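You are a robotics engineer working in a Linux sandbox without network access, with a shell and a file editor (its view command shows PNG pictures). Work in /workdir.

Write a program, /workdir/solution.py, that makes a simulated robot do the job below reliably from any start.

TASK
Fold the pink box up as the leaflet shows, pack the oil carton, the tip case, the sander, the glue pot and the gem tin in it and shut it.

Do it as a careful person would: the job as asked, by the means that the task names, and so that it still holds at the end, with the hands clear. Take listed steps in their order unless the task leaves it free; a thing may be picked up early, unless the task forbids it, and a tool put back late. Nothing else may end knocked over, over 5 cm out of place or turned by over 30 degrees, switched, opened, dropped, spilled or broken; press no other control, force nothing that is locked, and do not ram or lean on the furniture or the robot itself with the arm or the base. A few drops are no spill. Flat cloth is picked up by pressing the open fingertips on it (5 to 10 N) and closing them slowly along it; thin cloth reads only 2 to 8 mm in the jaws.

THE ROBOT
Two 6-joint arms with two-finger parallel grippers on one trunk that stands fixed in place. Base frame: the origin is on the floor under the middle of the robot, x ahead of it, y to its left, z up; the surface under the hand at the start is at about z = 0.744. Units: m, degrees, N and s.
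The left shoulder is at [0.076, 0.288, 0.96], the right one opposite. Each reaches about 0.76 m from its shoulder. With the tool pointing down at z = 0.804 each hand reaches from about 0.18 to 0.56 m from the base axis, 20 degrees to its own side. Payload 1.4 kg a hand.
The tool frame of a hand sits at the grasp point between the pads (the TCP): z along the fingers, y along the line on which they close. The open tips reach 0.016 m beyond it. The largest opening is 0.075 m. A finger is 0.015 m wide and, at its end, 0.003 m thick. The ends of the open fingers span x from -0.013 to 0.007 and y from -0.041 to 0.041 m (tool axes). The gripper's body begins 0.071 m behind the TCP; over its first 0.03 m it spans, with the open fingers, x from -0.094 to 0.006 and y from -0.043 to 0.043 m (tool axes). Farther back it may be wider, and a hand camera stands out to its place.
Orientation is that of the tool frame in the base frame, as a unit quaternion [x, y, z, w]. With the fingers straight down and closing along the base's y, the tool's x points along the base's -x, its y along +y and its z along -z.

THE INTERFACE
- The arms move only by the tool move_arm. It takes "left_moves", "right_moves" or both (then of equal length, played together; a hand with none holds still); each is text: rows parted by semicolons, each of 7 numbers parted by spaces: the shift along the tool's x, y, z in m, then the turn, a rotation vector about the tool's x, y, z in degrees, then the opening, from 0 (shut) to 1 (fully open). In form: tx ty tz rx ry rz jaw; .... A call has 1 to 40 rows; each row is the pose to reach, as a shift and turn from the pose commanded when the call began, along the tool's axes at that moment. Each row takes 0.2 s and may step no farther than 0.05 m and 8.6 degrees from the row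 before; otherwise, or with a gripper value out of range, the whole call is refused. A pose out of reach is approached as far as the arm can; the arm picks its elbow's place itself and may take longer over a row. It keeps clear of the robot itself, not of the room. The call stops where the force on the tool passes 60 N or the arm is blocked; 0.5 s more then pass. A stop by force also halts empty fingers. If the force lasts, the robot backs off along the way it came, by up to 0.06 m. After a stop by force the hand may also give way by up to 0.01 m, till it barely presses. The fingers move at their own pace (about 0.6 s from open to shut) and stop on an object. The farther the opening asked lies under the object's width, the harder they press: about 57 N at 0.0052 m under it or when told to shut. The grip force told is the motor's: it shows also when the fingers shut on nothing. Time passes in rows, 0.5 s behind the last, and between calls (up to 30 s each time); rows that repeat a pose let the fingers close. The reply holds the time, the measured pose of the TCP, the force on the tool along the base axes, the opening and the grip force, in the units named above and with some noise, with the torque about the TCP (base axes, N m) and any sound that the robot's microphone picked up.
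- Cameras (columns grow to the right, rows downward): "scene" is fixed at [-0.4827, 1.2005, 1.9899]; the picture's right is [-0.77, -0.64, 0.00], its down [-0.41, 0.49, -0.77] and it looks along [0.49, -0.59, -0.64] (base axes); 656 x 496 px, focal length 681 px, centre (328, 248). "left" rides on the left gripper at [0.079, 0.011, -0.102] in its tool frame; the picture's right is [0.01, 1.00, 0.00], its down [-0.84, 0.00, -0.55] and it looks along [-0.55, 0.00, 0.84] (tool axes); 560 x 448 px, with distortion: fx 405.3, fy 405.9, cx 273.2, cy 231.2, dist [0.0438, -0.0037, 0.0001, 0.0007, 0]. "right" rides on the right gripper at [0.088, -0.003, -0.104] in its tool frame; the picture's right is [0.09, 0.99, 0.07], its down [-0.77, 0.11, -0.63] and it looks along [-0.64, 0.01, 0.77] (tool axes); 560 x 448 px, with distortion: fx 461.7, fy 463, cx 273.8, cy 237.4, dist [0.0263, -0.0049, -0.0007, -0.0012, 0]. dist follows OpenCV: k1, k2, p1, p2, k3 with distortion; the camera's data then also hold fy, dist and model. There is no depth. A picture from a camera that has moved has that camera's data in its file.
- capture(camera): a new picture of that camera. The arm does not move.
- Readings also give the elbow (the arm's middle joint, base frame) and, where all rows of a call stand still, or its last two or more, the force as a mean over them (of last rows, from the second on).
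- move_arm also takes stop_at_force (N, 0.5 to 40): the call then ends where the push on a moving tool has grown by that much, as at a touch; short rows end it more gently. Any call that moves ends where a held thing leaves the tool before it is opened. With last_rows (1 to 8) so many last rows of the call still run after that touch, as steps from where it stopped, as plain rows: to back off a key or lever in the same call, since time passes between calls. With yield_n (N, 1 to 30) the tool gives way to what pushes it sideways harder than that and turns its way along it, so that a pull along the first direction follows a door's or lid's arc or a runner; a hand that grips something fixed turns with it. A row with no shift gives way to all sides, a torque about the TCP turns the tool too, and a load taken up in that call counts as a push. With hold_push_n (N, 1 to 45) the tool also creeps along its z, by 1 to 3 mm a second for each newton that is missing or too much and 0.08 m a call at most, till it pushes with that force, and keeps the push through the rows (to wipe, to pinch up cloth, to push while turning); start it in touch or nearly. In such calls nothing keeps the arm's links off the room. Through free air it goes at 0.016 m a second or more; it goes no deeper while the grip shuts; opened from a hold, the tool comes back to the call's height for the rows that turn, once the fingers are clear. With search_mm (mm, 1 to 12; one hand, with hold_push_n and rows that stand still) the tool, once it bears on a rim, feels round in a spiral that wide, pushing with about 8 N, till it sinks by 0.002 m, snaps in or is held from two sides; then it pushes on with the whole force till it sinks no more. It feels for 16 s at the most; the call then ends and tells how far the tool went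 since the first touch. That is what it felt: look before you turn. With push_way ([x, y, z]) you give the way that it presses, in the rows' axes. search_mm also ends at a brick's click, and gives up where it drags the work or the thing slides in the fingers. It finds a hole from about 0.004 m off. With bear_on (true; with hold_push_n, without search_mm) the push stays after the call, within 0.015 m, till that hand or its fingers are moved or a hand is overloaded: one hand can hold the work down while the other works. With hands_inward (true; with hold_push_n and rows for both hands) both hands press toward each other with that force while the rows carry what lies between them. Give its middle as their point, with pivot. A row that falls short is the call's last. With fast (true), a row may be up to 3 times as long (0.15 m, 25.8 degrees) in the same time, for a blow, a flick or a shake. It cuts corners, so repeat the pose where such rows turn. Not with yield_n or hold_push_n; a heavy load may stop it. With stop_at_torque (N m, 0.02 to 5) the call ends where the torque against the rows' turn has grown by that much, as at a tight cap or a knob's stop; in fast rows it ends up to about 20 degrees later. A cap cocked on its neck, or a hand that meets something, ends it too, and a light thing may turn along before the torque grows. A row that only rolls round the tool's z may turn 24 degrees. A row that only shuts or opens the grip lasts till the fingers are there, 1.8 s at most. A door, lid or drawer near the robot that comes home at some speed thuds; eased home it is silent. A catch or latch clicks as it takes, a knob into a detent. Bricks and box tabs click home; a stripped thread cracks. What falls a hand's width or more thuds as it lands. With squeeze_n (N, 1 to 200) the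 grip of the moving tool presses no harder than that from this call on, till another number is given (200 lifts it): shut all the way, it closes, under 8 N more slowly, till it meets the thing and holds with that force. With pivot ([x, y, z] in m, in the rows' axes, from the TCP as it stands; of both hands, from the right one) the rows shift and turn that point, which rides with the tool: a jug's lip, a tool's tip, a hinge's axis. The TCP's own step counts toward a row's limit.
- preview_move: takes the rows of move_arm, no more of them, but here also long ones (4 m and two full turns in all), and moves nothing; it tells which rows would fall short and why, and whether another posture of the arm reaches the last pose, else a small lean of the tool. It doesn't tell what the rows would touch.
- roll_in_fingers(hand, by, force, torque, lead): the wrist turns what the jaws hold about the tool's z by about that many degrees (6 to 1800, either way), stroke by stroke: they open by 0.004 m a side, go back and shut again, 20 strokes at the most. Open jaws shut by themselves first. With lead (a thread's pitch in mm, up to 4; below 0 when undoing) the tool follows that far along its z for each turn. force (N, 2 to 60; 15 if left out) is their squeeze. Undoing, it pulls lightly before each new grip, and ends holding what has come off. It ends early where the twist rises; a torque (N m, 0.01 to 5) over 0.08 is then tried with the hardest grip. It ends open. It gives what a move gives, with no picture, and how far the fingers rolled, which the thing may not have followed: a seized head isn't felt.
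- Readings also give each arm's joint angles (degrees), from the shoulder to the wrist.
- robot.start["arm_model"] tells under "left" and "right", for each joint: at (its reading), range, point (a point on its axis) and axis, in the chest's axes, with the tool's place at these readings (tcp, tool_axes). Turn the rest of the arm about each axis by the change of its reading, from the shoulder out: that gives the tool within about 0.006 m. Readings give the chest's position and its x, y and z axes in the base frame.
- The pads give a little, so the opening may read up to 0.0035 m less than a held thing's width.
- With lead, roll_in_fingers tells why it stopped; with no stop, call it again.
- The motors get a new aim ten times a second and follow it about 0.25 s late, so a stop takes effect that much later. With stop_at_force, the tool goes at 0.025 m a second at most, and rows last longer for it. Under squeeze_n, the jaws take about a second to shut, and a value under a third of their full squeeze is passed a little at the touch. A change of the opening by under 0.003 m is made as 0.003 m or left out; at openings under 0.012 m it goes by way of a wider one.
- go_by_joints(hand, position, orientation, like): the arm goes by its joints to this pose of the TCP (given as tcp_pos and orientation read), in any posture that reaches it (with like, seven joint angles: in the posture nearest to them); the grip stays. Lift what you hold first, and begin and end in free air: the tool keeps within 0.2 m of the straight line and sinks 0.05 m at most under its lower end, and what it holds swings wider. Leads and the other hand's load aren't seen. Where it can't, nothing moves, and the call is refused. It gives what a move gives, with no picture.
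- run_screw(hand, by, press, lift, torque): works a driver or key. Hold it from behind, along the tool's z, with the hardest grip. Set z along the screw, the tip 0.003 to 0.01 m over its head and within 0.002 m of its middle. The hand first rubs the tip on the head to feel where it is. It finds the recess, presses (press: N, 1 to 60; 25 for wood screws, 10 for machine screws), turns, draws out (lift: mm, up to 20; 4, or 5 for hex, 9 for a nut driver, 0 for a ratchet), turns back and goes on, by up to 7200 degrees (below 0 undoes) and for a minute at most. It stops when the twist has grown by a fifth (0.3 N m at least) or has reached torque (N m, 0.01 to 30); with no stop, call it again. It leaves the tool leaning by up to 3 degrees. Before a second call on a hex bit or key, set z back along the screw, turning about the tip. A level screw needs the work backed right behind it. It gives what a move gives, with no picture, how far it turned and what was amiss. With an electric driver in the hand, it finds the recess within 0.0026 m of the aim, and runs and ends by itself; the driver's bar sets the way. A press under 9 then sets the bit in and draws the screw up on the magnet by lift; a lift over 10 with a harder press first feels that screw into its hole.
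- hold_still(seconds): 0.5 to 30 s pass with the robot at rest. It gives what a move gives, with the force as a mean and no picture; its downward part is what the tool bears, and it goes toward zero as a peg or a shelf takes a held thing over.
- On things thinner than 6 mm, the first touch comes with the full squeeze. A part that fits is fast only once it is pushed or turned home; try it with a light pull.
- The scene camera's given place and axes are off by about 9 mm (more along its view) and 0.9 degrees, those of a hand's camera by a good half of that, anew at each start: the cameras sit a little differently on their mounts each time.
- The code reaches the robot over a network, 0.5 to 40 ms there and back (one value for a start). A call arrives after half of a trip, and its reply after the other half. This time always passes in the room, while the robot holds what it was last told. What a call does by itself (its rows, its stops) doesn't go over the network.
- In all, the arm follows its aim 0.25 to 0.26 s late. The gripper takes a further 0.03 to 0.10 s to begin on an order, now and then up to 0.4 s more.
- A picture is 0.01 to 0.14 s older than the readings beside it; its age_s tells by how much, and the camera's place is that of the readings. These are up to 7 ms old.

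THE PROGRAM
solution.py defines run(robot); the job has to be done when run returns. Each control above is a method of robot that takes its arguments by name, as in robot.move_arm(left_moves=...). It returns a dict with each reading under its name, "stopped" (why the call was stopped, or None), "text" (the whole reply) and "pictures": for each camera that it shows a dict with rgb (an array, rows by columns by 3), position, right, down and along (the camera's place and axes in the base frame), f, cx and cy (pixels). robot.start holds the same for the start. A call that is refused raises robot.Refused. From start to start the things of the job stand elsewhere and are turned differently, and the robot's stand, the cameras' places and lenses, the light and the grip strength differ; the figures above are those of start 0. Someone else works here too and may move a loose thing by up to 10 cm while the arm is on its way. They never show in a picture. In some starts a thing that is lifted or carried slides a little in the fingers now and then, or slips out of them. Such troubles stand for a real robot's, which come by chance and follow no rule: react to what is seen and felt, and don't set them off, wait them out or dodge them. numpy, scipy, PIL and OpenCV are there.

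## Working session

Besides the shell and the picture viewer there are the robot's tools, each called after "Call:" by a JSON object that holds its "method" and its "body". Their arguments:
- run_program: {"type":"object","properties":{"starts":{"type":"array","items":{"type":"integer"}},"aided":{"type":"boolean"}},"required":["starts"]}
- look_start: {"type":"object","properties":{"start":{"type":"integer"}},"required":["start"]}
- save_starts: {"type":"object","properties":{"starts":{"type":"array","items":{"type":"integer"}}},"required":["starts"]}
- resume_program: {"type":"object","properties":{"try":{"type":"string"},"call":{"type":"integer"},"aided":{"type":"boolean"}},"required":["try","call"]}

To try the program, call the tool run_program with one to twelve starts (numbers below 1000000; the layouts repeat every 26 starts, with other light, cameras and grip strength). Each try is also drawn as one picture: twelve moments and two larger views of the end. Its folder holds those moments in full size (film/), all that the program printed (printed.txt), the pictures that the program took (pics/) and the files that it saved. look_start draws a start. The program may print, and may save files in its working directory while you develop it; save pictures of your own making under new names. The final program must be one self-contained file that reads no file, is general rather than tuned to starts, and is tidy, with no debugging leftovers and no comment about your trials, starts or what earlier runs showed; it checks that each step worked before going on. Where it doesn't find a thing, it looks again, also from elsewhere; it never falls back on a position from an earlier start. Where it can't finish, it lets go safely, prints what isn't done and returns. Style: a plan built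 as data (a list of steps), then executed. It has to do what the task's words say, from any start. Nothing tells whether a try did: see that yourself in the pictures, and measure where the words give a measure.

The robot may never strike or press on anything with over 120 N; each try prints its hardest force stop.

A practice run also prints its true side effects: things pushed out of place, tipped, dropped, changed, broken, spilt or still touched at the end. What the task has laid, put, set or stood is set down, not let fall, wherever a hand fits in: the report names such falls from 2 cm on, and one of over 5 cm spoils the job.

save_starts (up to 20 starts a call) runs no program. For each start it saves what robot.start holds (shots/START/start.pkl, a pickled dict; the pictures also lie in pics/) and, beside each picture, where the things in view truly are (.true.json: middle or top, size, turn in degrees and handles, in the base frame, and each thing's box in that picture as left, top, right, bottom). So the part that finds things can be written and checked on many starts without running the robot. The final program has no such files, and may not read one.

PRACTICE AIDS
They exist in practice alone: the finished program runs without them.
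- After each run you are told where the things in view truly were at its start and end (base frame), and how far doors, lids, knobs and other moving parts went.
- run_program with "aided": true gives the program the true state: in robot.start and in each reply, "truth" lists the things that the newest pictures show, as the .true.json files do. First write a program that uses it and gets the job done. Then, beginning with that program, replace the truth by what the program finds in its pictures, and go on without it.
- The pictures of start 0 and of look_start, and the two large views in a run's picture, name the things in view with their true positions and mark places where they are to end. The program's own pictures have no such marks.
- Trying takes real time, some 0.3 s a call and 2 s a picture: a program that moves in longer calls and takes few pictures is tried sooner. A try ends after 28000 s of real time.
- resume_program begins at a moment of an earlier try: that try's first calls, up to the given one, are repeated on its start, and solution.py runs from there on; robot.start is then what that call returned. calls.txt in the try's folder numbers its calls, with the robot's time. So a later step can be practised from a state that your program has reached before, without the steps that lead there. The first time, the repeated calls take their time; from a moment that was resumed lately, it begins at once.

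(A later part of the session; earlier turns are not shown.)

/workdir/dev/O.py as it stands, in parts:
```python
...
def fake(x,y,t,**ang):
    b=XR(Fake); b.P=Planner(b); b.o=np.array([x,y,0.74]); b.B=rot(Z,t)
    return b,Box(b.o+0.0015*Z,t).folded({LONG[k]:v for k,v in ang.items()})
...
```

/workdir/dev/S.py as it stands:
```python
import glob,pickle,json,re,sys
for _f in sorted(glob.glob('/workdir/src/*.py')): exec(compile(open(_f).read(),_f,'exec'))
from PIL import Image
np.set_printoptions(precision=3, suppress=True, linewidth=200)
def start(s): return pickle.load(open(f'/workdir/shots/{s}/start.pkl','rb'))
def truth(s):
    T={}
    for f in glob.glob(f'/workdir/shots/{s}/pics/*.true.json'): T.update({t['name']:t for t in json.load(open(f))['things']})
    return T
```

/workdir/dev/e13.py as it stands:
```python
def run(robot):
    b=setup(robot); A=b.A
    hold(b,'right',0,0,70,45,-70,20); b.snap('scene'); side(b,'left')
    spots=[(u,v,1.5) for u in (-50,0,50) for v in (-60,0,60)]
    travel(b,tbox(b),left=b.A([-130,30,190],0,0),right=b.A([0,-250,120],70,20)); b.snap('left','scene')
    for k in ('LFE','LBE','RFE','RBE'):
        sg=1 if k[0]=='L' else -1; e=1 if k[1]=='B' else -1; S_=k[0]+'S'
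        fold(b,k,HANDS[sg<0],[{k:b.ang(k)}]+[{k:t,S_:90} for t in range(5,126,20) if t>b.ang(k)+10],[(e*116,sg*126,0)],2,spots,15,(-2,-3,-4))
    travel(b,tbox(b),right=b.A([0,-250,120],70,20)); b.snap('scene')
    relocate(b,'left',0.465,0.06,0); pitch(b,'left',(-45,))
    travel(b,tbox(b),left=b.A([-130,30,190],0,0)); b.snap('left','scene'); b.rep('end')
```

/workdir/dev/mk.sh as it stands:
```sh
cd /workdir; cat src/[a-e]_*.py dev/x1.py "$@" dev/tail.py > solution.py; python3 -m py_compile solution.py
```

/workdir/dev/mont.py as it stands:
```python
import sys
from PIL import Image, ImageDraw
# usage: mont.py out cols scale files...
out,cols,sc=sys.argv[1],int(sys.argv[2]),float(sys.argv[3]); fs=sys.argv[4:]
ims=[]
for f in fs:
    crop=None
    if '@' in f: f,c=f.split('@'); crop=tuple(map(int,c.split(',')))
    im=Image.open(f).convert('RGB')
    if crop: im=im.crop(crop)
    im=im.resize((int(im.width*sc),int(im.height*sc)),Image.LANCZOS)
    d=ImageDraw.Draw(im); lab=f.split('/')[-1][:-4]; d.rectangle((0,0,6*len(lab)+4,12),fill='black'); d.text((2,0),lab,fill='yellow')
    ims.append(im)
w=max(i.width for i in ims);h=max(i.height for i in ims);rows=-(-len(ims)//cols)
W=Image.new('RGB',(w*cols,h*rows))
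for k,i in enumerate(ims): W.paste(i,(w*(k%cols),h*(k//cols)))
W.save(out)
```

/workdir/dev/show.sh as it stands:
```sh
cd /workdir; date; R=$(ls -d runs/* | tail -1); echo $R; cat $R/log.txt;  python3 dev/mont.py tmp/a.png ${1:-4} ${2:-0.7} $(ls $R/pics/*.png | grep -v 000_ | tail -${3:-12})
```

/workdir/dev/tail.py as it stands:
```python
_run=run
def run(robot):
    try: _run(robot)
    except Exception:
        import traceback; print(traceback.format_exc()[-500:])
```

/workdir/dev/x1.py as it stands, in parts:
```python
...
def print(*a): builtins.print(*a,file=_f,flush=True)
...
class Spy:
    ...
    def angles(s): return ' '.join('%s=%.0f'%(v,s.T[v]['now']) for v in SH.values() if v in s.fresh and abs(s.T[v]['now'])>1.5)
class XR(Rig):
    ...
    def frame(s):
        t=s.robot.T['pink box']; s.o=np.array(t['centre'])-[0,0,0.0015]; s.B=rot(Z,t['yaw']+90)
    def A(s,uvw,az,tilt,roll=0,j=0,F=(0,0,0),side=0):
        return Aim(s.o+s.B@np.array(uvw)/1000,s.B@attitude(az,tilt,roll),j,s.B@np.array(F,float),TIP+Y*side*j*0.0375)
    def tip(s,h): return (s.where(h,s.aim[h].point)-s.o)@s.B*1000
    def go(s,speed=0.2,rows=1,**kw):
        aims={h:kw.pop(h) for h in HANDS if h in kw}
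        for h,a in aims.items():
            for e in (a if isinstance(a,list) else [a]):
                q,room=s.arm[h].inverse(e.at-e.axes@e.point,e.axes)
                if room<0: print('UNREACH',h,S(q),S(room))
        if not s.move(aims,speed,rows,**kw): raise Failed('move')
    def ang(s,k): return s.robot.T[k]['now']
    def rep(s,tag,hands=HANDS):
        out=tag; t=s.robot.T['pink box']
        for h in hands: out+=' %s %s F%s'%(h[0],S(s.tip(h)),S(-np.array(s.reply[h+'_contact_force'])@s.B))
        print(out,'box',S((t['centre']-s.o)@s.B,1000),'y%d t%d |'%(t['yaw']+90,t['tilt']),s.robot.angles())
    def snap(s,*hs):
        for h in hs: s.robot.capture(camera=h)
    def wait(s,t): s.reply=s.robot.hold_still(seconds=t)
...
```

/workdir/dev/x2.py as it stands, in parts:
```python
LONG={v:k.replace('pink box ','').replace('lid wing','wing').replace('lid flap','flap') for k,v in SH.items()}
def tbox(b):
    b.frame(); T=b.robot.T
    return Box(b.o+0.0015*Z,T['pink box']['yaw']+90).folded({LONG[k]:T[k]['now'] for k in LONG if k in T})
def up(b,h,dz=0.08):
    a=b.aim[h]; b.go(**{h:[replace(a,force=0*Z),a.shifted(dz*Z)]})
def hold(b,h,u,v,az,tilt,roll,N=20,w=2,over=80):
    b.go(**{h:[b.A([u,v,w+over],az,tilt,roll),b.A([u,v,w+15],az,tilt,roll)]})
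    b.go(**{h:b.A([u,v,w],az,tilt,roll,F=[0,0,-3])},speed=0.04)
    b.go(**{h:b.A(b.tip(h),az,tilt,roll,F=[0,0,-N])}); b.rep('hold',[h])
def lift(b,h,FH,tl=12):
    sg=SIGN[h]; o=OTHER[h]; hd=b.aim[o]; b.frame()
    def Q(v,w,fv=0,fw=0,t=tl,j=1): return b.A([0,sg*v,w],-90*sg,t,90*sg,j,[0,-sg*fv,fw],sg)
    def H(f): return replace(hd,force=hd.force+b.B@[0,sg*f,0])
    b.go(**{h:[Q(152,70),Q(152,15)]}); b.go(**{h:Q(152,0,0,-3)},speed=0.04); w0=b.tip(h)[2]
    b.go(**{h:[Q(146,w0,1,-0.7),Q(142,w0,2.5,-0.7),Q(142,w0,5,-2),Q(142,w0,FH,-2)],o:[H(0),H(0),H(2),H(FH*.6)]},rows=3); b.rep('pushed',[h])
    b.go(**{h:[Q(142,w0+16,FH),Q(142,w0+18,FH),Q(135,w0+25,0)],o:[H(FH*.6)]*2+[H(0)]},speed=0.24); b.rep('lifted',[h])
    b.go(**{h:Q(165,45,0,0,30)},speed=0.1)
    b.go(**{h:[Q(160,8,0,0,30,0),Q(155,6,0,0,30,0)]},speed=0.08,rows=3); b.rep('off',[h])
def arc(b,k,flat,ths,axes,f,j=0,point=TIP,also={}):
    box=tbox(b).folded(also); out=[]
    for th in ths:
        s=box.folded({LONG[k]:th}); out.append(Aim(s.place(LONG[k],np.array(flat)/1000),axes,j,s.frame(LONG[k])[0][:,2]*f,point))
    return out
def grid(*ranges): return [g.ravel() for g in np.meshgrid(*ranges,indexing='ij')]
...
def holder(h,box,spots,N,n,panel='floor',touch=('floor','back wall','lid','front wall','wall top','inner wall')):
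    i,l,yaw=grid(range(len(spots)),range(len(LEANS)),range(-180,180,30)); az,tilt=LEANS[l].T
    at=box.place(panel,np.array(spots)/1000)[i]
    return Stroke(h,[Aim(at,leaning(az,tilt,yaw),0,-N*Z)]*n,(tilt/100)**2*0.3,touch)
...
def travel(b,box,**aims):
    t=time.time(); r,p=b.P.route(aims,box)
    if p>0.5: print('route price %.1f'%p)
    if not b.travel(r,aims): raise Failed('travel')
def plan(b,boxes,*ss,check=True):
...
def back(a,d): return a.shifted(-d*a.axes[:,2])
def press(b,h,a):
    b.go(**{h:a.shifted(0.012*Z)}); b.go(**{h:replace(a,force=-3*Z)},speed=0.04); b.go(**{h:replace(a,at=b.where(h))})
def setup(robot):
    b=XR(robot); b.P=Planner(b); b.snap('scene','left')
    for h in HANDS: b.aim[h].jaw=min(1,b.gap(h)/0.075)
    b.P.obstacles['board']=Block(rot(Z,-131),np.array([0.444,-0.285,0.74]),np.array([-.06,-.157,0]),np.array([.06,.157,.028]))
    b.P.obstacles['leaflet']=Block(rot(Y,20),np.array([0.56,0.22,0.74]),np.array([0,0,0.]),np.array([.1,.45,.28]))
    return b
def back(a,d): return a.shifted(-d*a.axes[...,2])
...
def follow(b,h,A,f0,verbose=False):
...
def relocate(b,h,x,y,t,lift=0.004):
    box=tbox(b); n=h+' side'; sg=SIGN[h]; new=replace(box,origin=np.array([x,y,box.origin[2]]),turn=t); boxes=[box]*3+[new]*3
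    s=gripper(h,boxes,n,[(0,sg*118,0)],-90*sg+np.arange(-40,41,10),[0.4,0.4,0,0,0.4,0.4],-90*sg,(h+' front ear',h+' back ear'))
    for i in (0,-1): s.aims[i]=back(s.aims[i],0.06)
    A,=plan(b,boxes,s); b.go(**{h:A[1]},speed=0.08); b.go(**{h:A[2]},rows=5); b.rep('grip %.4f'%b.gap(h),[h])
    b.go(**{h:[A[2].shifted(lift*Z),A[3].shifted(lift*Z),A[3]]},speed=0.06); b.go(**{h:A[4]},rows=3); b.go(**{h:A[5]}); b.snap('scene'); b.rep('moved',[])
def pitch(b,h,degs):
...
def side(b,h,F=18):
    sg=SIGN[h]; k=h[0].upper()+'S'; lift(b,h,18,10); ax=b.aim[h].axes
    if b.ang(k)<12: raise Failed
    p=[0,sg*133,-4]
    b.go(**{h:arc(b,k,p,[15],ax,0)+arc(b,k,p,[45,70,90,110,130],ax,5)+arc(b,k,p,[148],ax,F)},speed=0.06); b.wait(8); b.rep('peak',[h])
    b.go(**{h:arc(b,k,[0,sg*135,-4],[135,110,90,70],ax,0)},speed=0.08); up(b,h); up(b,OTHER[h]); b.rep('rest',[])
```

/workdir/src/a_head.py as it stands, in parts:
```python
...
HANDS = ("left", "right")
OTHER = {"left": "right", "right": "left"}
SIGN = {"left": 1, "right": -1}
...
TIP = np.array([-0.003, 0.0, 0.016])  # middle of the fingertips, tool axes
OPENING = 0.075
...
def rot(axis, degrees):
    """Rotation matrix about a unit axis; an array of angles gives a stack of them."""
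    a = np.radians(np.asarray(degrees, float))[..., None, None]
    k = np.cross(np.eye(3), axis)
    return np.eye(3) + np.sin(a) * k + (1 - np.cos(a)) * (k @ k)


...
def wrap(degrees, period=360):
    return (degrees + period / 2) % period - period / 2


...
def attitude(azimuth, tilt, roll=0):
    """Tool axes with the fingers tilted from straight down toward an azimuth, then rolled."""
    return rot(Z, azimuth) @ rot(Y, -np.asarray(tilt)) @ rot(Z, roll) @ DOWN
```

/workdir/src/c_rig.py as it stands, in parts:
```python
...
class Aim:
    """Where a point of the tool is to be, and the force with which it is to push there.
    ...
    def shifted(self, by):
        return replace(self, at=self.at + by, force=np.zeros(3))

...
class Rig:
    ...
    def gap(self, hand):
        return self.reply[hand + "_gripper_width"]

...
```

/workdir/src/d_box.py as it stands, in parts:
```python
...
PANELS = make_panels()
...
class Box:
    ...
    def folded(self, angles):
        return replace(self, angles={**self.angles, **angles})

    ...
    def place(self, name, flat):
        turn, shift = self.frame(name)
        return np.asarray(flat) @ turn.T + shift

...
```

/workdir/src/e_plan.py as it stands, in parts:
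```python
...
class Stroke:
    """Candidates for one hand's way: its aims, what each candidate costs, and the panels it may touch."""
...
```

Call:
{"method": "resume_program", "body": {"try": "028_start15", "call": 20, "aided": true}}

```text
start 15: the program ran to its end; ended at 51 s after 12 calls; force stops 0; side effects: starter box is still touched; picture: runs/031_start15/film.png
truly, at the start (base frame, m): pink box middle [0.407, 0.054, 0.741], turned -92.0 degrees; oil carton middle [0.534, -0.373, 0.757], turned 80.0 degrees; pink box inside top [0.409, 0.054, 0.742], turned -92.0 degrees; tip case middle [0.472, -0.321, 0.756], turned 96.0 degrees; sander middle [0.426, -0.288, 0.757], turned 80.0 degrees; glue pot middle [0.368, -0.253, 0.757], turned 171.0 degrees; gem tin middle [0.367, -0.18, 0.758], turned -13.0 degrees; pink box wall top middle [0.279, 0.059, 0.741], turned to -0.0 degrees (shut 90.0, open 0.0); pink box inner wall middle [0.252, 0.06, 0.741], turned to 0.0 degrees (shut 90.0, open 0.0); pink box front wall middle [0.307, 0.058, 0.741], turned to -0.0 degrees (shut 90.0, open 0.0); pink box right front ear middle [0.301, -0.063, 0.741], turned to -0.0 degrees (shut 90.0, open 0.0); kit goods board middle [0.444, -0.285, 0.744], turned -131.0 degrees; pink box right side middle [0.403, -0.066, 0.741], turned to 0.0 degrees (shut 90.0, open 0.0); pink box left front ear middle [0.309, 0.178, 0.741], turned to -0.0 degrees (shut 90.0, open 0.0); pink box left side middle [0.412, 0.175, 0.741], turned to 0.0 degrees (shut 90.0, open 0.0); pink box back wall middle [0.508, 0.051, 0.741], turned to -0.0 degrees (shut 90.0, open 0.0)
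truly, at the end (base frame, m): pink box middle [0.41, 0.055, 0.741], turned -92.0 degrees; pink box inside top [0.412, 0.055, 0.742], turned -92.0 degrees; sander middle [0.426, -0.288, 0.757], turned 80.0 degrees; glue pot middle [0.368, -0.253, 0.757], turned 171.0 degrees; pink box left side middle [0.415, 0.176, 0.743], turned to 6.5 degrees (shut 90.0, open 0.0); pink box right side middle [0.406, -0.043, 0.765], turned to 85.8 degrees (shut 90.0, open 0.0); pink box front wall middle [0.309, 0.059, 0.741], turned to 0.1 degrees (shut 90.0, open 0.0); pink box back wall middle [0.511, 0.051, 0.741], turned to 0.0 degrees (shut 90.0, open 0.0); pink box left front ear middle [0.312, 0.179, 0.743], turned to 0.0 degrees (shut 90.0, open 0.0); pink box left back ear middle [0.515, 0.172, 0.743], turned to 0.0 degrees (shut 90.0, open 0.0); pink box wall top middle [0.282, 0.06, 0.741], turned to -0.0 degrees (shut 90.0, open 0.0); pink box right back ear middle [0.506, -0.052, 0.764], turned to -11.6 degrees (shut 90.0, open 0.0); pink box inner wall middle [0.255, 0.061, 0.741], turned to -0.0 degrees (shut 90.0, open 0.0); pink box lid middle [0.606, 0.048, 0.741], turned to -0.0 degrees (shut 90.0, open 0.0); pink box left lid wing middle [0.614, 0.158, 0.741], turned to 0.0 degrees (shut 90.0, open 0.0); pink box right lid wing middle [0.605, -0.063, 0.741], turned to 0.0 degrees (shut 90.0, open 0.0)
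truly, parts that move: pink box wall top turns from 90 (shut) to 0 (open) degrees: -0 at the start, -0 to -0 on the way, -0 at the end; pink box inner wall turns from 90 (shut) to 0 (open) degrees: 0 at the start, 0 to 0 on the way, -0 at the end; pink box front wall turns from 90 (shut) to 0 (open) degrees: -0 at the start, -0 to 0.1 on the way, 0.1 at the end; pink box right front ear turns from 90 (shut) to 0 (open) degrees: -0 at the start, -11.6 to -0 on the way, -11.6 at the end; pink box right side turns from 90 (shut) to 0 (open) degrees: 0 at the start, 0 to 85.9 on the way, 85.8 at the end; pink box left front ear turns from 90 (shut) to 0 (open) degrees: -0 at the start, -0 to -0 on the way, 0 at the end; pink box left side turns from 90 (shut) to 0 (open) degrees: 0 at the start, 0 to 6.5 on the way, 6.5 at the end; pink box back wall turns from 90 (shut) to 0 (open) degrees: -0 at the start, -0 to -0 on the way, 0 at the end
```

```bash
cd /workdir && bash dev/show.sh 2 1 2 | cut -c1-130; tail -4 runs/031_start15/calls.txt
```

```text
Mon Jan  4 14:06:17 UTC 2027
runs/031_start15
hold r -5,-2,3 F-3,-2,-14 box 4,4,1 y-2 t0 | RS=86 RFE=-12 RBE=-12
pushed l -1,132,0 F2,-16,-4 box -1,-3,1 y-2 t0 | RS=86 RFE=-12 RBE=-12
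lifted l 1,135,29 F-5,1,3 box -1,-3,1 y-2 t0 | LS=6 RS=86 RFE=-12 RBE=-12
off l -3,156,8 F5,-1,-2 box -1,-3,1 y-2 t0 | LS=6 RS=86 RFE=-12 RBE=-12
Traceback (most recent call last):
  File "solution.py", line 684, in run
    try: _run(robot)
         ~~~~^^^^^^^
  File "solution.py", line 673, in run
    hold(b,'right',0,0,70,45,-70,20); b.snap('scene'); side(b,'left')
                                                       ~~~~^^^^^^^^^^
  File "solution.py", line 667, in side
    if b.ang(k)<12: raise Failed
                    ^^^^^^^^^^^^
<run_path>.Failed

29 45.9 s move_arm
30 47.6 s move_arm
31 48.7 s move_arm
32 50.6 s move_arm
```

```bash
cd /workdir && cat > dev/e14.py <<'EOF'
def trial(b,h,FH,tl,lean=0,yaw=0,down=5,roll=90,j=1):
    sg=SIGN[h]; o=OTHER[h]; hd=b.aim[o]; b.frame()
    ax=b.B@rot(Z,yaw)@rot(Y,lean)@attitude(-90*sg,tl,roll*sg); pt=TIP+Y*sg*j*0.0375+(X*0.008*np.sign(-ax[:,0]@b.B[:,1]*sg) if roll!=90 else -Y*0.003*(j==0))
    def Q(v,w,fv=0,fw=0): return Aim(b.o+b.B@[0,sg*v,w]/1000,ax,j,b.B@[0,-sg*fv,fw],pt)
    def H(f): return replace(hd,force=hd.force+b.B@[0,sg*f,0])
    a0=b.ang('LS')
    b.go(**{h:[Q(152,25),Q(152,12)]}); b.go(**{h:Q(152,0,0,-3)},speed=0.04); w0=b.tip(h)[2]
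    b.go(**{h:[Q(146,w0,1,-0.7),Q(140,w0,2.5,-0.7),Q(140,w0,5,-2),Q(140,w0,FH,-down)],o:[H(0),H(0),H(2),H(FH*.6)]},rows=3); p=b.tip(h); out=''
    for r in (0,5,10,14,18,22):
        b.go(**{h:Q(140,w0+r,FH,0)},speed=0.24); q=b.tip(h); a=b.ang('LS'); out+=' %d:%.1f/%.1f'%(r,q[2]-w0,48*np.sin(np.radians(a)))
        if a>8 or q[1]<p[1]-8: break
    print(FH,tl,lean,yaw,down,roll,j,'| a0 %.1f w0 %.1f v %.1f dw %.1f'%(a0,w0,p[1],p[2]-w0),out,'SLIP' if q[1]<p[1]-8 else 'ok')
    b.go(**{h:Q(150,25),o:H(0)})
    if b.ang('LS')>24: raise Failed
    b.go(**{h:[Q(130,25),Q(130,3,0,-12),Q(130,3,0,-12),Q(130,25)]},speed=0.08)
def run(robot):
    b=setup(robot); hold(b,'right',0,-20,70,45,-70,25); b.snap('scene')
    for a in ((12,12,0,0,2),(18,10,0,0,2),(18,10),(12,5),(18,5),(14,5,10,10),(14,5,10,-10),(14,5,-10,10),(14,5,-10,-10),(14,25),(14,-5,0,0,5,0,0),(14,3,0,0,5,0,0),(14,0,0,0,5,90,0),(14,12,0,0,5,90,0),(9,5)): trial(b,'left',*a)
EOF
bash dev/mk.sh dev/x2.py dev/e14.py
```

```text
(no output)
```

Call:
{"method": "resume_program", "body": {"try": "028_start15", "call": 20, "aided": true}}

```text
start 15: the program ran to its end; ended at 204 s after 124 calls; force stops 0; side effects: starter box is still touched; starter box right side is still touched; picture: runs/032_start15/film.png
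truly, at the start (base frame, m): pink box middle [0.407, 0.054, 0.741], turned -92.0 degrees; oil carton middle [0.534, -0.373, 0.757], turned 80.0 degrees; pink box inside top [0.409, 0.054, 0.742], turned -92.0 degrees; tip case middle [0.472, -0.321, 0.756], turned 96.0 degrees; sander middle [0.426, -0.288, 0.757], turned 80.0 degrees; glue pot middle [0.368, -0.253, 0.757], turned 171.0 degrees; gem tin middle [0.367, -0.18, 0.758], turned -13.0 degrees; pink box wall top middle [0.279, 0.059, 0.741], turned to -0.0 degrees (shut 90.0, open 0.0); pink box inner wall middle [0.252, 0.06, 0.741], turned to 0.0 degrees (shut 90.0, open 0.0); pink box front wall middle [0.307, 0.058, 0.741], turned to -0.0 degrees (shut 90.0, open 0.0); pink box right front ear middle [0.301, -0.063, 0.741], turned to -0.0 degrees (shut 90.0, open 0.0); kit goods board middle [0.444, -0.285, 0.744], turned -131.0 degrees; pink box right side middle [0.403, -0.066, 0.741], turned to 0.0 degrees (shut 90.0, open 0.0); pink box left front ear middle [0.309, 0.178, 0.741], turned to -0.0 degrees (shut 90.0, open 0.0); pink box left side middle [0.412, 0.175, 0.741], turned to 0.0 degrees (shut 90.0, open 0.0); pink box back wall middle [0.508, 0.051, 0.741], turned to -0.0 degrees (shut 90.0, open 0.0)
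truly, at the end (base frame, m): pink box middle [0.409, 0.055, 0.741], turned -92.0 degrees; pink box inside top [0.411, 0.055, 0.742], turned -92.0 degrees; pink box left side middle [0.414, 0.176, 0.741], turned to -0.0 degrees (shut 90.0, open 0.0); pink box right side middle [0.405, -0.043, 0.765], turned to 86.1 degrees (shut 90.0, open 0.0); pink box front wall middle [0.309, 0.059, 0.741], turned to 0.0 degrees (shut 90.0, open 0.0); pink box left front ear middle [0.312, 0.18, 0.741], turned to 1.2 degrees (shut 90.0, open 0.0); pink box back wall middle [0.51, 0.051, 0.741], turned to 0.0 degrees (shut 90.0, open 0.0); pink box left back ear middle [0.514, 0.171, 0.741], turned to 1.3 degrees (shut 90.0, open 0.0); pink box right front ear middle [0.303, -0.044, 0.764], turned to -11.5 degrees (shut 90.0, open 0.0); pink box wall top middle [0.281, 0.061, 0.741], turned to -0.0 degrees (shut 90.0, open 0.0); pink box right back ear middle [0.505, -0.052, 0.764], turned to -11.5 degrees (shut 90.0, open 0.0); pink box inner wall middle [0.254, 0.062, 0.741], turned to -0.0 degrees (shut 90.0, open 0.0); pink box lid middle [0.605, 0.047, 0.741], turned to -0.0 degrees (shut 90.0, open 0.0); pink box left lid wing middle [0.613, 0.157, 0.741], turned to 0.0 degrees (shut 90.0, open 0.0); pink box right lid wing middle [0.604, -0.063, 0.741], turned to 0.0 degrees (shut 90.0, open 0.0); pink box lid flap middle [0.696, 0.043, 0.741], turned to 0.0 degrees (shut 90.0, open 0.0)
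truly, parts that move: pink box wall top turns from 90 (shut) to 0 (open) degrees: -0 at the start, -0 to -0 on the way, -0 at the end; pink box inner wall turns from 90 (shut) to 0 (open) degrees: 0 at the start, 0 to 0 on the way, -0 at the end; pink box front wall turns from 90 (shut) to 0 (open) degrees: -0 at the start, -0 to 0.1 on the way, 0 at the end; pink box right front ear turns from 90 (shut) to 0 (open) degrees: -0 at the start, -11.6 to -0 on the way, -11.5 at the end; pink box right side turns from 90 (shut) to 0 (open) degrees: 0 at the start, 0 to 86.7 on the way, 86.1 at the end; pink box left front ear turns from 90 (shut) to 0 (open) degrees: -0 at the start, -0 to 1.2 on the way, 1.2 at the end; pink box left side turns from 90 (shut) to 0 (open) degrees: 0 at the start, 0 to 13.5 on the way, -0 at the end; pink box back wall turns from 90 (shut) to 0 (open) degrees: -0 at the start, -0 to -0 on the way, 0 at the end
```

```bash
cd /workdir && bash dev/show.sh 2 1 2 | cut -c1-150
```

```text
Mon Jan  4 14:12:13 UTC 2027
runs/032_start15
hold r -6,-25,1 F-4,-3,-20 box 3,3,1 y-2 t0 | RS=87 RFE=-12 RBE=-12
12 12 0 0 2 90 1 | a0 0.0 w0 -0.6 v 135.6 dw 1.2  0:1.8/-0.0 5:6.5/4.7 10:11.0/8.6 ok
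18 10 0 0 2 90 1 | a0 -0.0 w0 -0.6 v 133.4 dw 1.0  0:1.3/0.0 5:7.4/5.4 10:12.7/11.2 ok
18 10 0 0 5 90 1 | a0 -0.0 w0 -0.9 v 133.7 dw 1.0  0:1.5/0.0 5:7.3/5.4 10:12.4/10.6 ok
12 5 0 0 5 90 1 | a0 -0.0 w0 -0.7 v 135.8 dw 0.0  0:1.2/0.0 5:6.3/4.8 10:10.9/9.1 ok
18 5 0 0 5 90 1 | a0 -0.0 w0 -0.4 v 133.3 dw 0.7  0:1.7/0.5 5:8.1/6.4 10:12.3/10.8 ok
14 5 10 10 5 90 1 | a0 0.0 w0 -0.8 v 136.4 dw -0.4  0:1.8/1.3 5:7.4/4.4 10:22.5/1.0 SLIP
14 5 10 -10 5 90 1 | a0 0.0 w0 -0.2 v 134.9 dw 0.4  0:1.5/0.2 5:6.0/4.7 10:10.9/9.3 ok
14 5 -10 10 5 90 1 | a0 0.0 w0 1.1 v 135.9 dw 0.9  0:2.2/0.3 5:6.3/3.8 10:11.3/9.2 ok
14 5 -10 -10 5 90 1 | a0 -0.0 w0 1.4 v 69.7 dw 7.4  0:11.0/0.0 5:21.9/0.0 SLIP
14 25 0 0 5 90 1 | a0 -0.0 w0 -1.1 v 136.1 dw 1.0  0:1.9/0.0 5:7.6/5.8 10:12.5/10.3 ok
14 -5 0 0 5 0 0 | a0 -0.0 w0 0.2 v 130.6 dw 0.3  0:1.1/0.0 5:6.6/4.4 10:10.8/8.3 ok
14 3 0 0 5 0 0 | a0 0.0 w0 1.1 v 130.5 dw 0.7  0:1.5/0.0 5:12.9/1.5 SLIP
14 0 0 0 5 90 0 | a0 0.0 w0 -1.1 v 135.7 dw 0.8  0:2.5/0.7 5:8.2/6.1 10:11.8/10.1 ok
14 12 0 0 5 90 0 | a0 0.0 w0 -1.6 v 136.3 dw 1.2  0:2.0/0.0 5:8.7/6.3 10:13.1/10.7 ok
9 5 0 0 5 90 1 | a0 -0.0 w0 -0.6 v 136.9 dw 0.7  0:1.3/0.0 5:6.5/4.6 10:10.1/8.0 ok
```

```bash
cd /workdir && python3 - <<'EOF'
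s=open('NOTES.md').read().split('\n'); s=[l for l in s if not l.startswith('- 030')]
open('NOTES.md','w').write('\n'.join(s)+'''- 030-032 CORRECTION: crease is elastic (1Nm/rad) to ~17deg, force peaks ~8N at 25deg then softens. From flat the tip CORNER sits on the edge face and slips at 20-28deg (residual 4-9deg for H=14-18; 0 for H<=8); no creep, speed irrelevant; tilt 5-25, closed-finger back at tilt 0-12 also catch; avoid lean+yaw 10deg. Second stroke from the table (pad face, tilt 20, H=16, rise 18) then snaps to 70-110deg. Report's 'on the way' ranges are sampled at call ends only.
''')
s=open('dev/x2.py').read()
a=s.index("def lift("); c=s.index("def arc(")
s=s[:a]+'''def lift(b,h):
    sg=SIGN[h]; o=OTHER[h]; hd=b.aim[o]
    def H(f): return replace(hd,force=hd.force+b.B@[0,sg*f,0])
    for FH,tl,rises in ((18,8,(10,13,13,13,13,13,13,13,13,13,16,18,18)),(16,22,(10,18,18,18,18))):
        b.frame()
        def Q(v,w,fv=0,fw=0,t=tl,j=0.6): return b.A([0,sg*v,w],-90*sg,t,90*sg,j,[0,-sg*fv,fw],sg)
        b.go(**{h:[Q(153,50),Q(153,15)]}); b.go(**{h:Q(153,0,0,-3)},speed=0.04); w0=b.tip(h)[2]
        b.go(**{h:[Q(146,w0,1,-0.7),Q(142,w0,2.5,-0.7),Q(142,w0,5,-2),Q(142,w0,FH,-4)],o:[H(0),H(0),H(2),H(FH*.6)]},rows=3); b.rep('pushed',[h])
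        b.go(**{h:[Q(142,w0+r,FH) for r in rises]+[Q(135,w0+20,0)],o:[H(FH*.6)]*len(rises)+[H(0)]},speed=0.24); b.rep('lifted',[h])
        b.go(**{h:Q(165,30,0,0,25)},speed=0.1)
    b.go(**{h:[Q(160,8,0,0,30,0),Q(155,6,0,0,30,0)]},speed=0.08,rows=3); b.rep('off',[h])
'''+s[c:]
s=s.replace("lift(b,h,18,10); ax","lift(b,h); ax")
open('dev/x2.py','w').write(s)
EOF
bash dev/mk.sh dev/x2.py dev/e13.py
```

```text
(no output)
```

Call:
{"method": "resume_program", "body": {"try": "028_start15", "call": 20, "aided": true}}

```text
start 15: the program ran to its end; ended at 235 s after 129 calls; force stops 0; side effects: none; picture: runs/033_start15/film.png
truly, at the start (base frame, m): pink box middle [0.407, 0.054, 0.741], turned -92.0 degrees; oil carton middle [0.534, -0.373, 0.757], turned 80.0 degrees; pink box inside top [0.409, 0.054, 0.742], turned -92.0 degrees; tip case middle [0.472, -0.321, 0.756], turned 96.0 degrees; sander middle [0.426, -0.288, 0.757], turned 80.0 degrees; glue pot middle [0.368, -0.253, 0.757], turned 171.0 degrees; gem tin middle [0.367, -0.18, 0.758], turned -13.0 degrees; pink box wall top middle [0.279, 0.059, 0.741], turned to -0.0 degrees (shut 90.0, open 0.0); pink box inner wall middle [0.252, 0.06, 0.741], turned to 0.0 degrees (shut 90.0, open 0.0); pink box front wall middle [0.307, 0.058, 0.741], turned to -0.0 degrees (shut 90.0, open 0.0); pink box right front ear middle [0.301, -0.063, 0.741], turned to -0.0 degrees (shut 90.0, open 0.0); kit goods board middle [0.444, -0.285, 0.744], turned -131.0 degrees; pink box right side middle [0.403, -0.066, 0.741], turned to 0.0 degrees (shut 90.0, open 0.0); pink box left front ear middle [0.309, 0.178, 0.741], turned to -0.0 degrees (shut 90.0, open 0.0); pink box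 left side middle [0.412, 0.175, 0.741], turned to 0.0 degrees (shut 90.0, open 0.0); pink box back wall middle [0.508, 0.051, 0.741], turned to -0.0 degrees (shut 90.0, open 0.0)
truly, at the end (base frame, m): pink box middle [0.466, 0.063, 0.741], turned -91.0 degrees; oil carton middle [0.534, -0.373, 0.757], turned 80.0 degrees; pink box inside top [0.468, 0.063, 0.742], turned -91.0 degrees; tip case middle [0.472, -0.321, 0.756], turned 96.0 degrees; sander middle [0.426, -0.288, 0.757], turned 80.0 degrees; glue pot middle [0.368, -0.253, 0.757], turned 171.0 degrees; gem tin middle [0.367, -0.18, 0.758], turned -13.0 degrees; kit goods board middle [0.444, -0.285, 0.744], turned -131.0 degrees; pink box left front ear middle [0.365, 0.159, 0.765], turned to 9.0 degrees (shut 90.0, open 0.0); pink box right side middle [0.465, -0.04, 0.764], turned to 74.0 degrees (shut 90.0, open 0.0); pink box inner wall middle [0.311, 0.065, 0.743], turned to 3.6 degrees (shut 90.0, open 0.0); pink box wall top middle [0.338, 0.064, 0.741], turned to 0.7 degrees (shut 90.0, open 0.0); pink box front wall middle [0.365, 0.064, 0.741], turned to -0.1 degrees (shut 90.0, open 0.0); pink box right front ear middle [0.363, -0.038, 0.764], turned to 1.8 degrees (shut 90.0, open 0.0); pink box left side middle [0.467, 0.163, 0.765], turned to 82.7 degrees (shut 90.0, open 0.0); pink box right back ear middle [0.549, -0.017, 0.771], turned to 66.3 degrees (shut 90.0, open 0.0)
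truly, parts that move: pink box wall top turns from 90 (shut) to 0 (open) degrees: -0 at the start, -0 to 12.7 on the way, 0.7 at the end; pink box inner wall turns from 90 (shut) to 0 (open) degrees: 0 at the start, 0 to 15.5 on the way, 3.6 at the end; pink box front wall turns from 90 (shut) to 0 (open) degrees: -0 at the start, -8.7 to 1.6 on the way, -0.1 at the end; pink box right front ear turns from 90 (shut) to 0 (open) degrees: -0 at the start, -11.6 to 14.5 on the way, 1.8 at the end; pink box right side turns from 90 (shut) to 0 (open) degrees: 0 at the start, 0 to 131 on the way, 74 at the end; pink box left front ear turns from 90 (shut) to 0 (open) degrees: -0 at the start, -21.8 to 21.7 on the way, 9 at the end; pink box left side turns from 90 (shut) to 0 (open) degrees: 0 at the start, 0 to 144 on the way, 82.7 at the end; pink box back wall turns from 90 (shut) to 0 (open) degrees: -0 at the start, -1.4 to 14.1 on the way, 0.1 at the end
```

```bash
cd /workdir && bash dev/show.sh 2 1 2 | cut -c1-130; tail -4 runs/033_start15/calls.txt
```

```text
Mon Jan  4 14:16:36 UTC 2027
runs/033_start15
hold r -5,-2,3 F-3,-2,-14 box 4,4,1 y-2 t0 | RS=86 RFE=-12 RBE=-12
pushed l -1,132,-0 F2,-16,-2 box -1,-2,1 y-2 t0 | RS=86 RFE=-12 RBE=-12
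lifted l 1,136,26 F4,-0,2 box -1,-2,1 y-2 t0 | LS=8 RS=86 RFE=-12 RBE=-12
pushed l -3,133,-0 F6,-14,-6 box 0,0,1 y-2 t0 | LS=8 RS=86 RFE=-12 RBE=-12
lifted l -1,135,25 F8,1,-2 box 0,0,1 y-2 t0 | LS=40 RS=86 RFE=-12 RBE=-12
off l -1,157,8 F-1,0,-1 box 0,0,1 y-2 t0 | LS=40 RS=86 RFE=-12 RBE=-12
peak l -1,61,21 F-0,-6,-11 box 0,0,1 y-2 t0 | LS=144 RS=86 LFE=-22 RFE=-12 LBE=-22 RBE=-12
rest box 1,0,1 y-2 t0 | LS=85 RS=86 LFE=-8 RFE=-12 LBE=-8 RBE=-12
plan 0.06 (2.7s) l at -113,125,29 z 0.2,-0.5,-0.9 x -0.4,0.7,-0.5 r at 0,-60,3 z 0.0,0.0,-1.0 x -0.9,-0.5,0.0
held r -2,-60,2 F-6,-5,-14 box 0,0,1 y-2 t0 | LS=85 RS=86 LFE=-8 RFE=-12 LBE=-8 RBE=-12
  cmd -57,56,31 f1.9 l -61,82,28 F3,-4,-1 box 2,-8,2 y-1 t1 | LS=103 RS=86 LFE=21 RFE=-12 LBE=-8 RBE=-12 FW=-4 WT=2
rest box -9,-14,1 y5 t0 | LS=85 RS=86 LFE=8 RFE=-12 RBE=-12
plan 0.10 (2.7s) l at 112,130,28 z 0.0,0.0,-1.0 x -0.2,-1.0,0.0 r at -50,0,3 z 0.1,0.2,-1.0 x 0.5,-0.9,-0.1
held r -59,-3,1 F-5,-5,-12 box 0,0,1 y5 t0 | LS=85 RS=86 LFE=8 RFE=-12 LBE=-8
  cmd 59,54,31 f1.9 l 66,62,35 F-11,4,-1 box -0,-1,1 y4 t0 | LS=92 RS=86 LFE=8 RFE=-12 LBE=120
rest box -0,-1,1 y4 t0 | LS=85 RS=86 LFE=8 RFE=-12 LBE=69 RBE=-12
plan 0.04 (2.6s) r at -111,-127,29 z 0.4,0.4,-0.9 x -0.4,-0.8,-0.5 l at 50,-0,3 z 0.0,0.0,-1.0 x -0.5,0.9,0.0
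held l 45,2,2 F2,-2,-13 box 0,0,1 y4 t0 | LS=85 RS=86 LFE=8 RFE=-12 LBE=69 RBE=-12
  cmd -54,-58,31 f2.8 r -61,-66,32 F3,-1,-2 box 14,9,1 y5 t0 | LS=85 RS=131 LFE=8 LBE=68 RBE=-12
rest box 12,8,1 y5 t0 | LS=85 RS=86 LFE=8 RFE=2 LBE=68 RBE=-12
plan 0.11 (2.6s) r at 111,-128,29 z 0.1,0.2,-1.0 x -0.5,0.9,0.1 l at -50,0,3 z 0.2,0.0,-1.0 x -0.0,1.0,-0.0
held l -58,4,4 F0,-2,-11 box 0,0,1 y5 t0 | LS=85 RS=86 LFE=8 RFE=2 LBE=68 RBE=-12
  cmd 60,-54,31 f1.8 r 64,-59,36 F-15,-5,2 box 0,1,1 y5 t0 | LS=85 RS=92 LFE=8 RFE=2 LBE=68 RBE=117
rest box 0,1,1 y5 t0 | LS=85 RS=86 LFE=8 RFE=2 RBE=67
plan 0.00 (0.0s) l at 0,98,23 z 0.0,-0.1,-1.0 x -1.0,-0.1,-0.0
grip 0.0022 l -3,100,24 F4,-3,-2 box 1,5,1 y6 t0 | LS=84 LFE=8 LBE=68 RBE=67
moved box 52,8,1 y1 t0 | LS=84 RS=86 LFE=8 RFE=2 LBE=68 RBE=67
plan 0.12 (0.0s) l at -0,98,17 z 0.0,-0.1,-1.0 x -1.0,-0.0,-0.0
grip 0.0022 l -3,100,16 F1,0,-0 box 2,5,1 y2 t0 | LS=83 RS=86 LFE=8 LBE=68 RBE=66
pitch l -18,100,56 F-9,2,-7 box -9,5,40 y2 t19 | LS=83 RS=75 LFE=8 LBE=68 RBE=66 FW=2 WT=8 IW=9
pitch l -28,96,80 F-7,0,-5 box -20,1,62 y1 t29 | LS=83 RS=74 LFE=8 LBE=68 RBE=66 WT=13 IW=16
rest box 2,-0,1 y-1 t0 | LS=83 RS=74 LFE=9 RFE=2 LBE=68 RBE=66 IW=4
end l -133,33,192 F1,-0,2 r -26,-261,123 F-2,-0,0 box 0,0,1 y-1 t0 | LS=83 RS=74 LFE=9 RFE=2 RBE=66 IW=4
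146 232.7 s move_arm
147 234.6 s move_arm
148 234.6 s capture
149 234.7 s capture
```

```bash
cd /workdir
cat >> dev/x2.py <<'EOF'
def bender(h,boxes,k,flats,psis,jaws,lags,forces,psi0,touch=()):
    i,psi,flip,keep=grid(range(len(flats)),psis,(1,-1),(1,0.5)); z=rot(Z,psi)@X; y=np.outer(flip,Z)
    local=np.stack([np.cross(y,z),y,z],-1); flat=(np.array(flats)/1000)[i]; hinge=np.cross(PANELS[k].way,Z); aims=[]
    for s,j,lag,f in zip(boxes,jaws,lags,forces):
        T=s.frame(k)[0]; R=T@rot(hinge,-lag*keep); at=s.place(k,flat)
        if lag: at=at+R[:,:,2]*(j*OPENING/2-0.002)-np.outer(0.01*abs(np.sin(np.radians(lag*keep))),T[:,2])
        aims.append(Aim(at,R@local,j,T[:,2]*f))
    return Stroke(h,aims,(wrap(psi-psi0)/80)**2+0.03*i+0.1*keep,(k,*touch))
def ear(b,k,h=None,box=None,peak=122,check=True):
    sg=1 if k[0]=='L' else -1; e=1 if k[1]=='B' else -1; n=LONG[k]; sd=LONG[k[0]+'S']; h=h or HANDS[sg<0]; o=OTHER[h]; box=box or tbox(b); a0=box.angles[n]; s0=box.angles[sd]
    rows=[(a0,s0,.45,0,0),(a0,s0,.45,0,0),(a0,s0,0,0,0),(25,78,0,0,0),(60,78,0,0,0),(65,80,.5,5,0),(85,84,.5,25,1.5),(105,86,.5,45,1.5),(peak,86,.5,peak-60,1.5),(85,84,.5,25,0),(50,84,.5,1,0),(50,84,.5,1,0)]
    th,ss,jaws,lags,fs=zip(*rows); boxes=[box.folded({n:t,sd:s}) for t,s in zip(th,ss)]
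    s=bender(h,boxes,n,[(e*114,sg*124,0)],-90*sg+np.arange(-40,41,10),jaws,lags,fs,-90*sg)
    for i in (0,-1): s.aims[i]=back(s.aims[i],0.055)
    g=holder(o,box,[(u,v,1.5) for u in (-50,0,50) for v in (-60,0,60)],15,len(boxes)); g.aims[0]=g.aims[0].shifted(0.06*Z)
    A,H=plan(b,boxes,s,g,check=check)
    if not check: return
    press(b,o,H[1]); b.snap(h); b.go(**{h:A[1]},speed=0.08); b.go(**{h:A[2]},rows=4)
    b.go(**{h:A[3:5]},speed=0.06); b.rep('rolled %.4f'%b.gap(h),[h]); b.go(**{h:A[5]},rows=3)
    follow(b,h,A[6:9],1.5); b.wait(4); b.snap('scene'); b.go(**{h:A[9:]},speed=0.08); up(b,o,0.06); b.rep('rest',[])
EOF
cat > tmp/t.py <<'EOF'
exec(open('/workdir/dev/O.py').read())
for x,y,t in ((.409,.06,0),(.42,.22,0),(.46,.15,-15)):
  for k in ('LFE','RFE','LBE','RBE'):
    b,box=fake(x,y,t,LS=85,RS=85,LFE=-10,RFE=-10,LBE=-10,RBE=-10)
    builtins.print(x,y,t,k,end=' ')
    try: ear(b,k,box=box,check=False)
    except Failed: pass
EOF
python3 tmp/t.py; sed -n 34,48p runs/033_start15/calls.txt
```

```text
0.409 0.06 0 LFE plan 0.10 (1.5s) l at -113,106,28 z 0.0,-0.1,-1.0 x -1.0,0.2,-0.0 r at 50,-60,3 z 0.1,0.2,-1.0 x -0.5,-0.9,-0.2
0.409 0.06 0 RFE plan 0.10 (1.2s) r at -113,-106,28 z 0.0,0.1,-1.0 x -1.0,-0.2,-0.0 l at 50,60,3 z 0.0,0.0,-1.0 x -0.5,0.9,0.0
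0.409 0.06 0 LBE plan 0.08 (1.5s) l at 113,106,28 z 0.2,-0.1,-1.0 x -1.0,-0.2,-0.2 r at -50,0,3 z 0.2,0.3,-0.9 x 0.9,-0.5,0.1
0.409 0.06 0 RBE plan 0.08 (1.5s) r at 113,-106,28 z 0.2,0.1,-1.0 x -1.0,0.2,-0.2 l at -50,0,3 z 0.2,-0.3,-0.9 x 0.5,0.9,-0.1
0.42 0.22 0 LFE plan 0.21 (1.4s) l at -113,106,28 z 0.0,-0.1,-1.0 x -1.0,0.2,-0.0 r at 50,0,3 z 0.5,0.5,-0.7 x -0.8,0.1,-0.5
0.42 0.22 0 RFE plan 14.84 (1.5s) r at -113,-106,28 z 0.0,0.1,-1.0 x -1.0,-0.2,-0.0 l at 50,60,3 z 0.0,0.0,-1.0 x -0.5,0.9,0.0
0.42 0.22 0 LBE plan 0.09 (1.4s) l at 113,106,28 z 0.2,-0.1,-1.0 x -1.0,-0.2,-0.2 r at -50,0,3 z 0.2,0.5,-0.9 x 0.5,-0.8,-0.3
0.42 0.22 0 RBE plan 11.01 (1.5s) r at 113,-106,28 z 0.6,-0.0,-0.8 x -0.8,0.2,-0.6 l at -50,60,3 z -0.1,0.2,-1.0 x -0.9,-0.5,-0.0
0.46 0.15 -15 LFE plan 0.09 (1.4s) l at -113,106,28 z -0.0,-0.1,-1.0 x -0.9,0.4,-0.0 r at 0,0,3 z 0.2,0.5,-0.9 x -1.0,0.0,-0.2
0.46 0.15 -15 RFE plan 12.06 (1.5s) r at -113,-106,28 z -0.2,0.1,-1.0 x 1.0,-0.1,-0.2 l at 50,60,3 z -0.1,-0.2,-1.0 x -0.0,1.0,-0.2
0.46 0.15 -15 LBE plan 0.12 (1.4s) l at 113,106,28 z 0.3,-0.1,-0.9 x -0.9,0.1,-0.3 r at -50,0,3 z 0.0,0.3,-0.9 x 0.9,-0.5,-0.1
0.46 0.15 -15 RBE plan 0.19 (1.5s) r at 113,-106,28 z 0.5,-0.1,-0.9 x -0.8,0.4,-0.5 l at -50,60,3 z 0.0,0.0,-1.0 x -0.9,0.5,0.0
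34 55.5 s move_arm
35 57.8 s move_arm
36 58.7 s move_arm
37 60.5 s move_arm
38 64.0 s move_arm
39 72.5 s hold_still
40 74.6 s move_arm
41 75.7 s move_arm
42 77.5 s move_arm
43 81.4 s move_arm
44 81.4 s capture
45 81.4 s capture
46 85.2 s preview_move
47 88.7 s move_arm
48 89.6 s move_arm
```

```bash
cd /workdir && cat > dev/e15.py <<'EOF'
def run(robot):
    b=setup(robot)
    for k in ('LFE','LBE','RFE','RBE'): ear(b,k)
    travel(b,tbox(b),right=b.A([0,-250,120],70,20)); b.snap('scene')
    relocate(b,'left',0.465,0.06,0); pitch(b,'left',(-45,))
    travel(b,tbox(b),left=b.A([-130,30,190],0,0)); b.snap('left','scene'); b.rep('end')
EOF
bash dev/mk.sh dev/x2.py dev/e15.py
```

```text
(no output)
```

Call:
{"method": "resume_program", "body": {"try": "033_start15", "call": 43, "aided": true}}

```text
start 15: the program ran to its end; ended at 138 s after 40 calls; force stops 0; side effects: none; picture: runs/034_start15/film.png
truly, at the start (base frame, m): pink box middle [0.407, 0.054, 0.741], turned -92.0 degrees; oil carton middle [0.534, -0.373, 0.757], turned 80.0 degrees; pink box inside top [0.409, 0.054, 0.742], turned -92.0 degrees; tip case middle [0.472, -0.321, 0.756], turned 96.0 degrees; sander middle [0.426, -0.288, 0.757], turned 80.0 degrees; glue pot middle [0.368, -0.253, 0.757], turned 171.0 degrees; gem tin middle [0.367, -0.18, 0.758], turned -13.0 degrees; pink box wall top middle [0.279, 0.059, 0.741], turned to -0.0 degrees (shut 90.0, open 0.0); pink box inner wall middle [0.252, 0.06, 0.741], turned to 0.0 degrees (shut 90.0, open 0.0); pink box front wall middle [0.307, 0.058, 0.741], turned to -0.0 degrees (shut 90.0, open 0.0); pink box right front ear middle [0.301, -0.063, 0.741], turned to -0.0 degrees (shut 90.0, open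 0.0); kit goods board middle [0.444, -0.285, 0.744], turned -131.0 degrees; pink box right side middle [0.403, -0.066, 0.741], turned to 0.0 degrees (shut 90.0, open 0.0); pink box left front ear middle [0.309, 0.178, 0.741], turned to -0.0 degrees (shut 90.0, open 0.0); pink box left side middle [0.412, 0.175, 0.741], turned to 0.0 degrees (shut 90.0, open 0.0); pink box back wall middle [0.508, 0.051, 0.741], turned to -0.0 degrees (shut 90.0, open 0.0)
truly, at the end (base frame, m): pink box middle [0.412, 0.058, 0.741], turned -93.0 degrees; pink box inside top [0.414, 0.058, 0.742], turned -93.0 degrees; pink box left back ear middle [0.495, 0.13, 0.77], turned to 75.1 degrees (shut 90.0, open 0.0); pink box front wall middle [0.311, 0.062, 0.741], turned to 0.2 degrees (shut 90.0, open 0.0); pink box left side middle [0.417, 0.159, 0.764], turned to 78.0 degrees (shut 90.0, open 0.0); pink box left front ear middle [0.335, 0.135, 0.77], turned to 74.9 degrees (shut 90.0, open 0.0); pink box wall top middle [0.284, 0.063, 0.741], turned to -0.0 degrees (shut 90.0, open 0.0); pink box right side middle [0.407, -0.041, 0.765], turned to 85.7 degrees (shut 90.0, open 0.0); pink box right front ear middle [0.305, -0.042, 0.764], turned to -11.5 degrees (shut 90.0, open 0.0); pink box inner wall middle [0.257, 0.065, 0.741], turned to -0.0 degrees (shut 90.0, open 0.0); pink box back wall middle [0.513, 0.053, 0.741], turned to -0.0 degrees (shut 90.0, open 0.0); pink box left lid wing middle [0.616, 0.159, 0.741], turned to 0.0 degrees (shut 90.0, open 0.0); pink box lid middle [0.608, 0.049, 0.741], turned to 0.0 degrees (shut 90.0, open 0.0); pink box right back ear middle [0.507, -0.051, 0.764], turned to -11.5 degrees (shut 90.0, open 0.0); pink box lid flap middle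 [0.699, 0.044, 0.741], turned to 0.0 degrees (shut 90.0, open 0.0); pink box right lid wing middle [0.606, -0.062, 0.741], turned to 0.1 degrees (shut 90.0, open 0.0)
truly, parts that move: pink box wall top turns from 90 (shut) to 0 (open) degrees: -0 at the start, -0 to -0 on the way, -0 at the end; pink box inner wall turns from 90 (shut) to 0 (open) degrees: 0 at the start, 0 to 0 on the way, -0 at the end; pink box front wall turns from 90 (shut) to 0 (open) degrees: -0 at the start, -0 to 0.3 on the way, 0.2 at the end; pink box right front ear turns from 90 (shut) to 0 (open) degrees: -0 at the start, -11.6 to -0 on the way, -11.5 at the end; pink box right side turns from 90 (shut) to 0 (open) degrees: 0 at the start, 0 to 85.9 on the way, 85.7 at the end; pink box left front ear turns from 90 (shut) to 0 (open) degrees: -0 at the start, -21.8 to 131 on the way, 74.9 at the end; pink box left side turns from 90 (shut) to 0 (open) degrees: 0 at the start, 0 to 144 on the way, 78 at the end; pink box back wall turns from 90 (shut) to 0 (open) degrees: -0 at the start, -0 to -0 on the way, -0 at the end
```

```bash
cd /workdir && bash dev/show.sh 2 1 2 | cut -c1-130 | grep -v ^plan; tail -4 runs/034_start15/calls.txt
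```

```text
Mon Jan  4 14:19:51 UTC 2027
runs/034_start15
rolled 0.0022 l -94,64,38 F-3,2,4 box 1,1,1 y-3 t0 | LS=78 RS=86 LFE=61 RFE=-12 RBE=-12
  cmd -45,51,32 f1.3 l -48,57,33 F7,-2,-1 box 1,1,1 y-3 t0 | LS=83 RS=86 LFE=131 RFE=-12 LBE=-8 RBE=-12
rest box 1,1,1 y-3 t0 | LS=80 RS=86 LFE=75 RFE=-12 RBE=-12
rolled 0.0022 l 95,66,39 F3,0,-1 box -0,1,1 y-3 t0 | LS=76 RS=86 LFE=75 RFE=-12 LBE=59
  cmd 39,62,32 f1.1 l 41,66,34 F-8,3,2 box -0,1,1 y-3 t0 | LS=80 RS=86 LFE=75 RFE=-12 LBE=127
rest box -0,1,1 y-3 t0 | LS=78 RS=86 LFE=75 RFE=-12 LBE=75 RBE=-12
  rejected, route 0.0
  rejected, route 0.0
  rejected, route 0.0
  rejected, route 0.0
Traceback (most recent call last):
  File "solution.py", line 701, in run
    try: _run(robot)
         ~~~~^^^^^^^
  File "solution.py", line 695, in run
    for k in ('LFE','LBE','RFE','RBE'): ear(b,k)
                                        ~~~^^^^^
  File "solution.py", line 688, in ear
    A,H=plan(b,boxes,s,g,check=check)
        ~~~~^^^^^^^^^^^^^^^^^^^^^^^^^
  File "solution.py", line 611, in plan
    raise Failed('no plan')
<run_path>.Failed: no plan

80 136.5 s preview_move
81 137.5 s preview_move
82 137.6 s preview_move
83 138.5 s preview_move
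```

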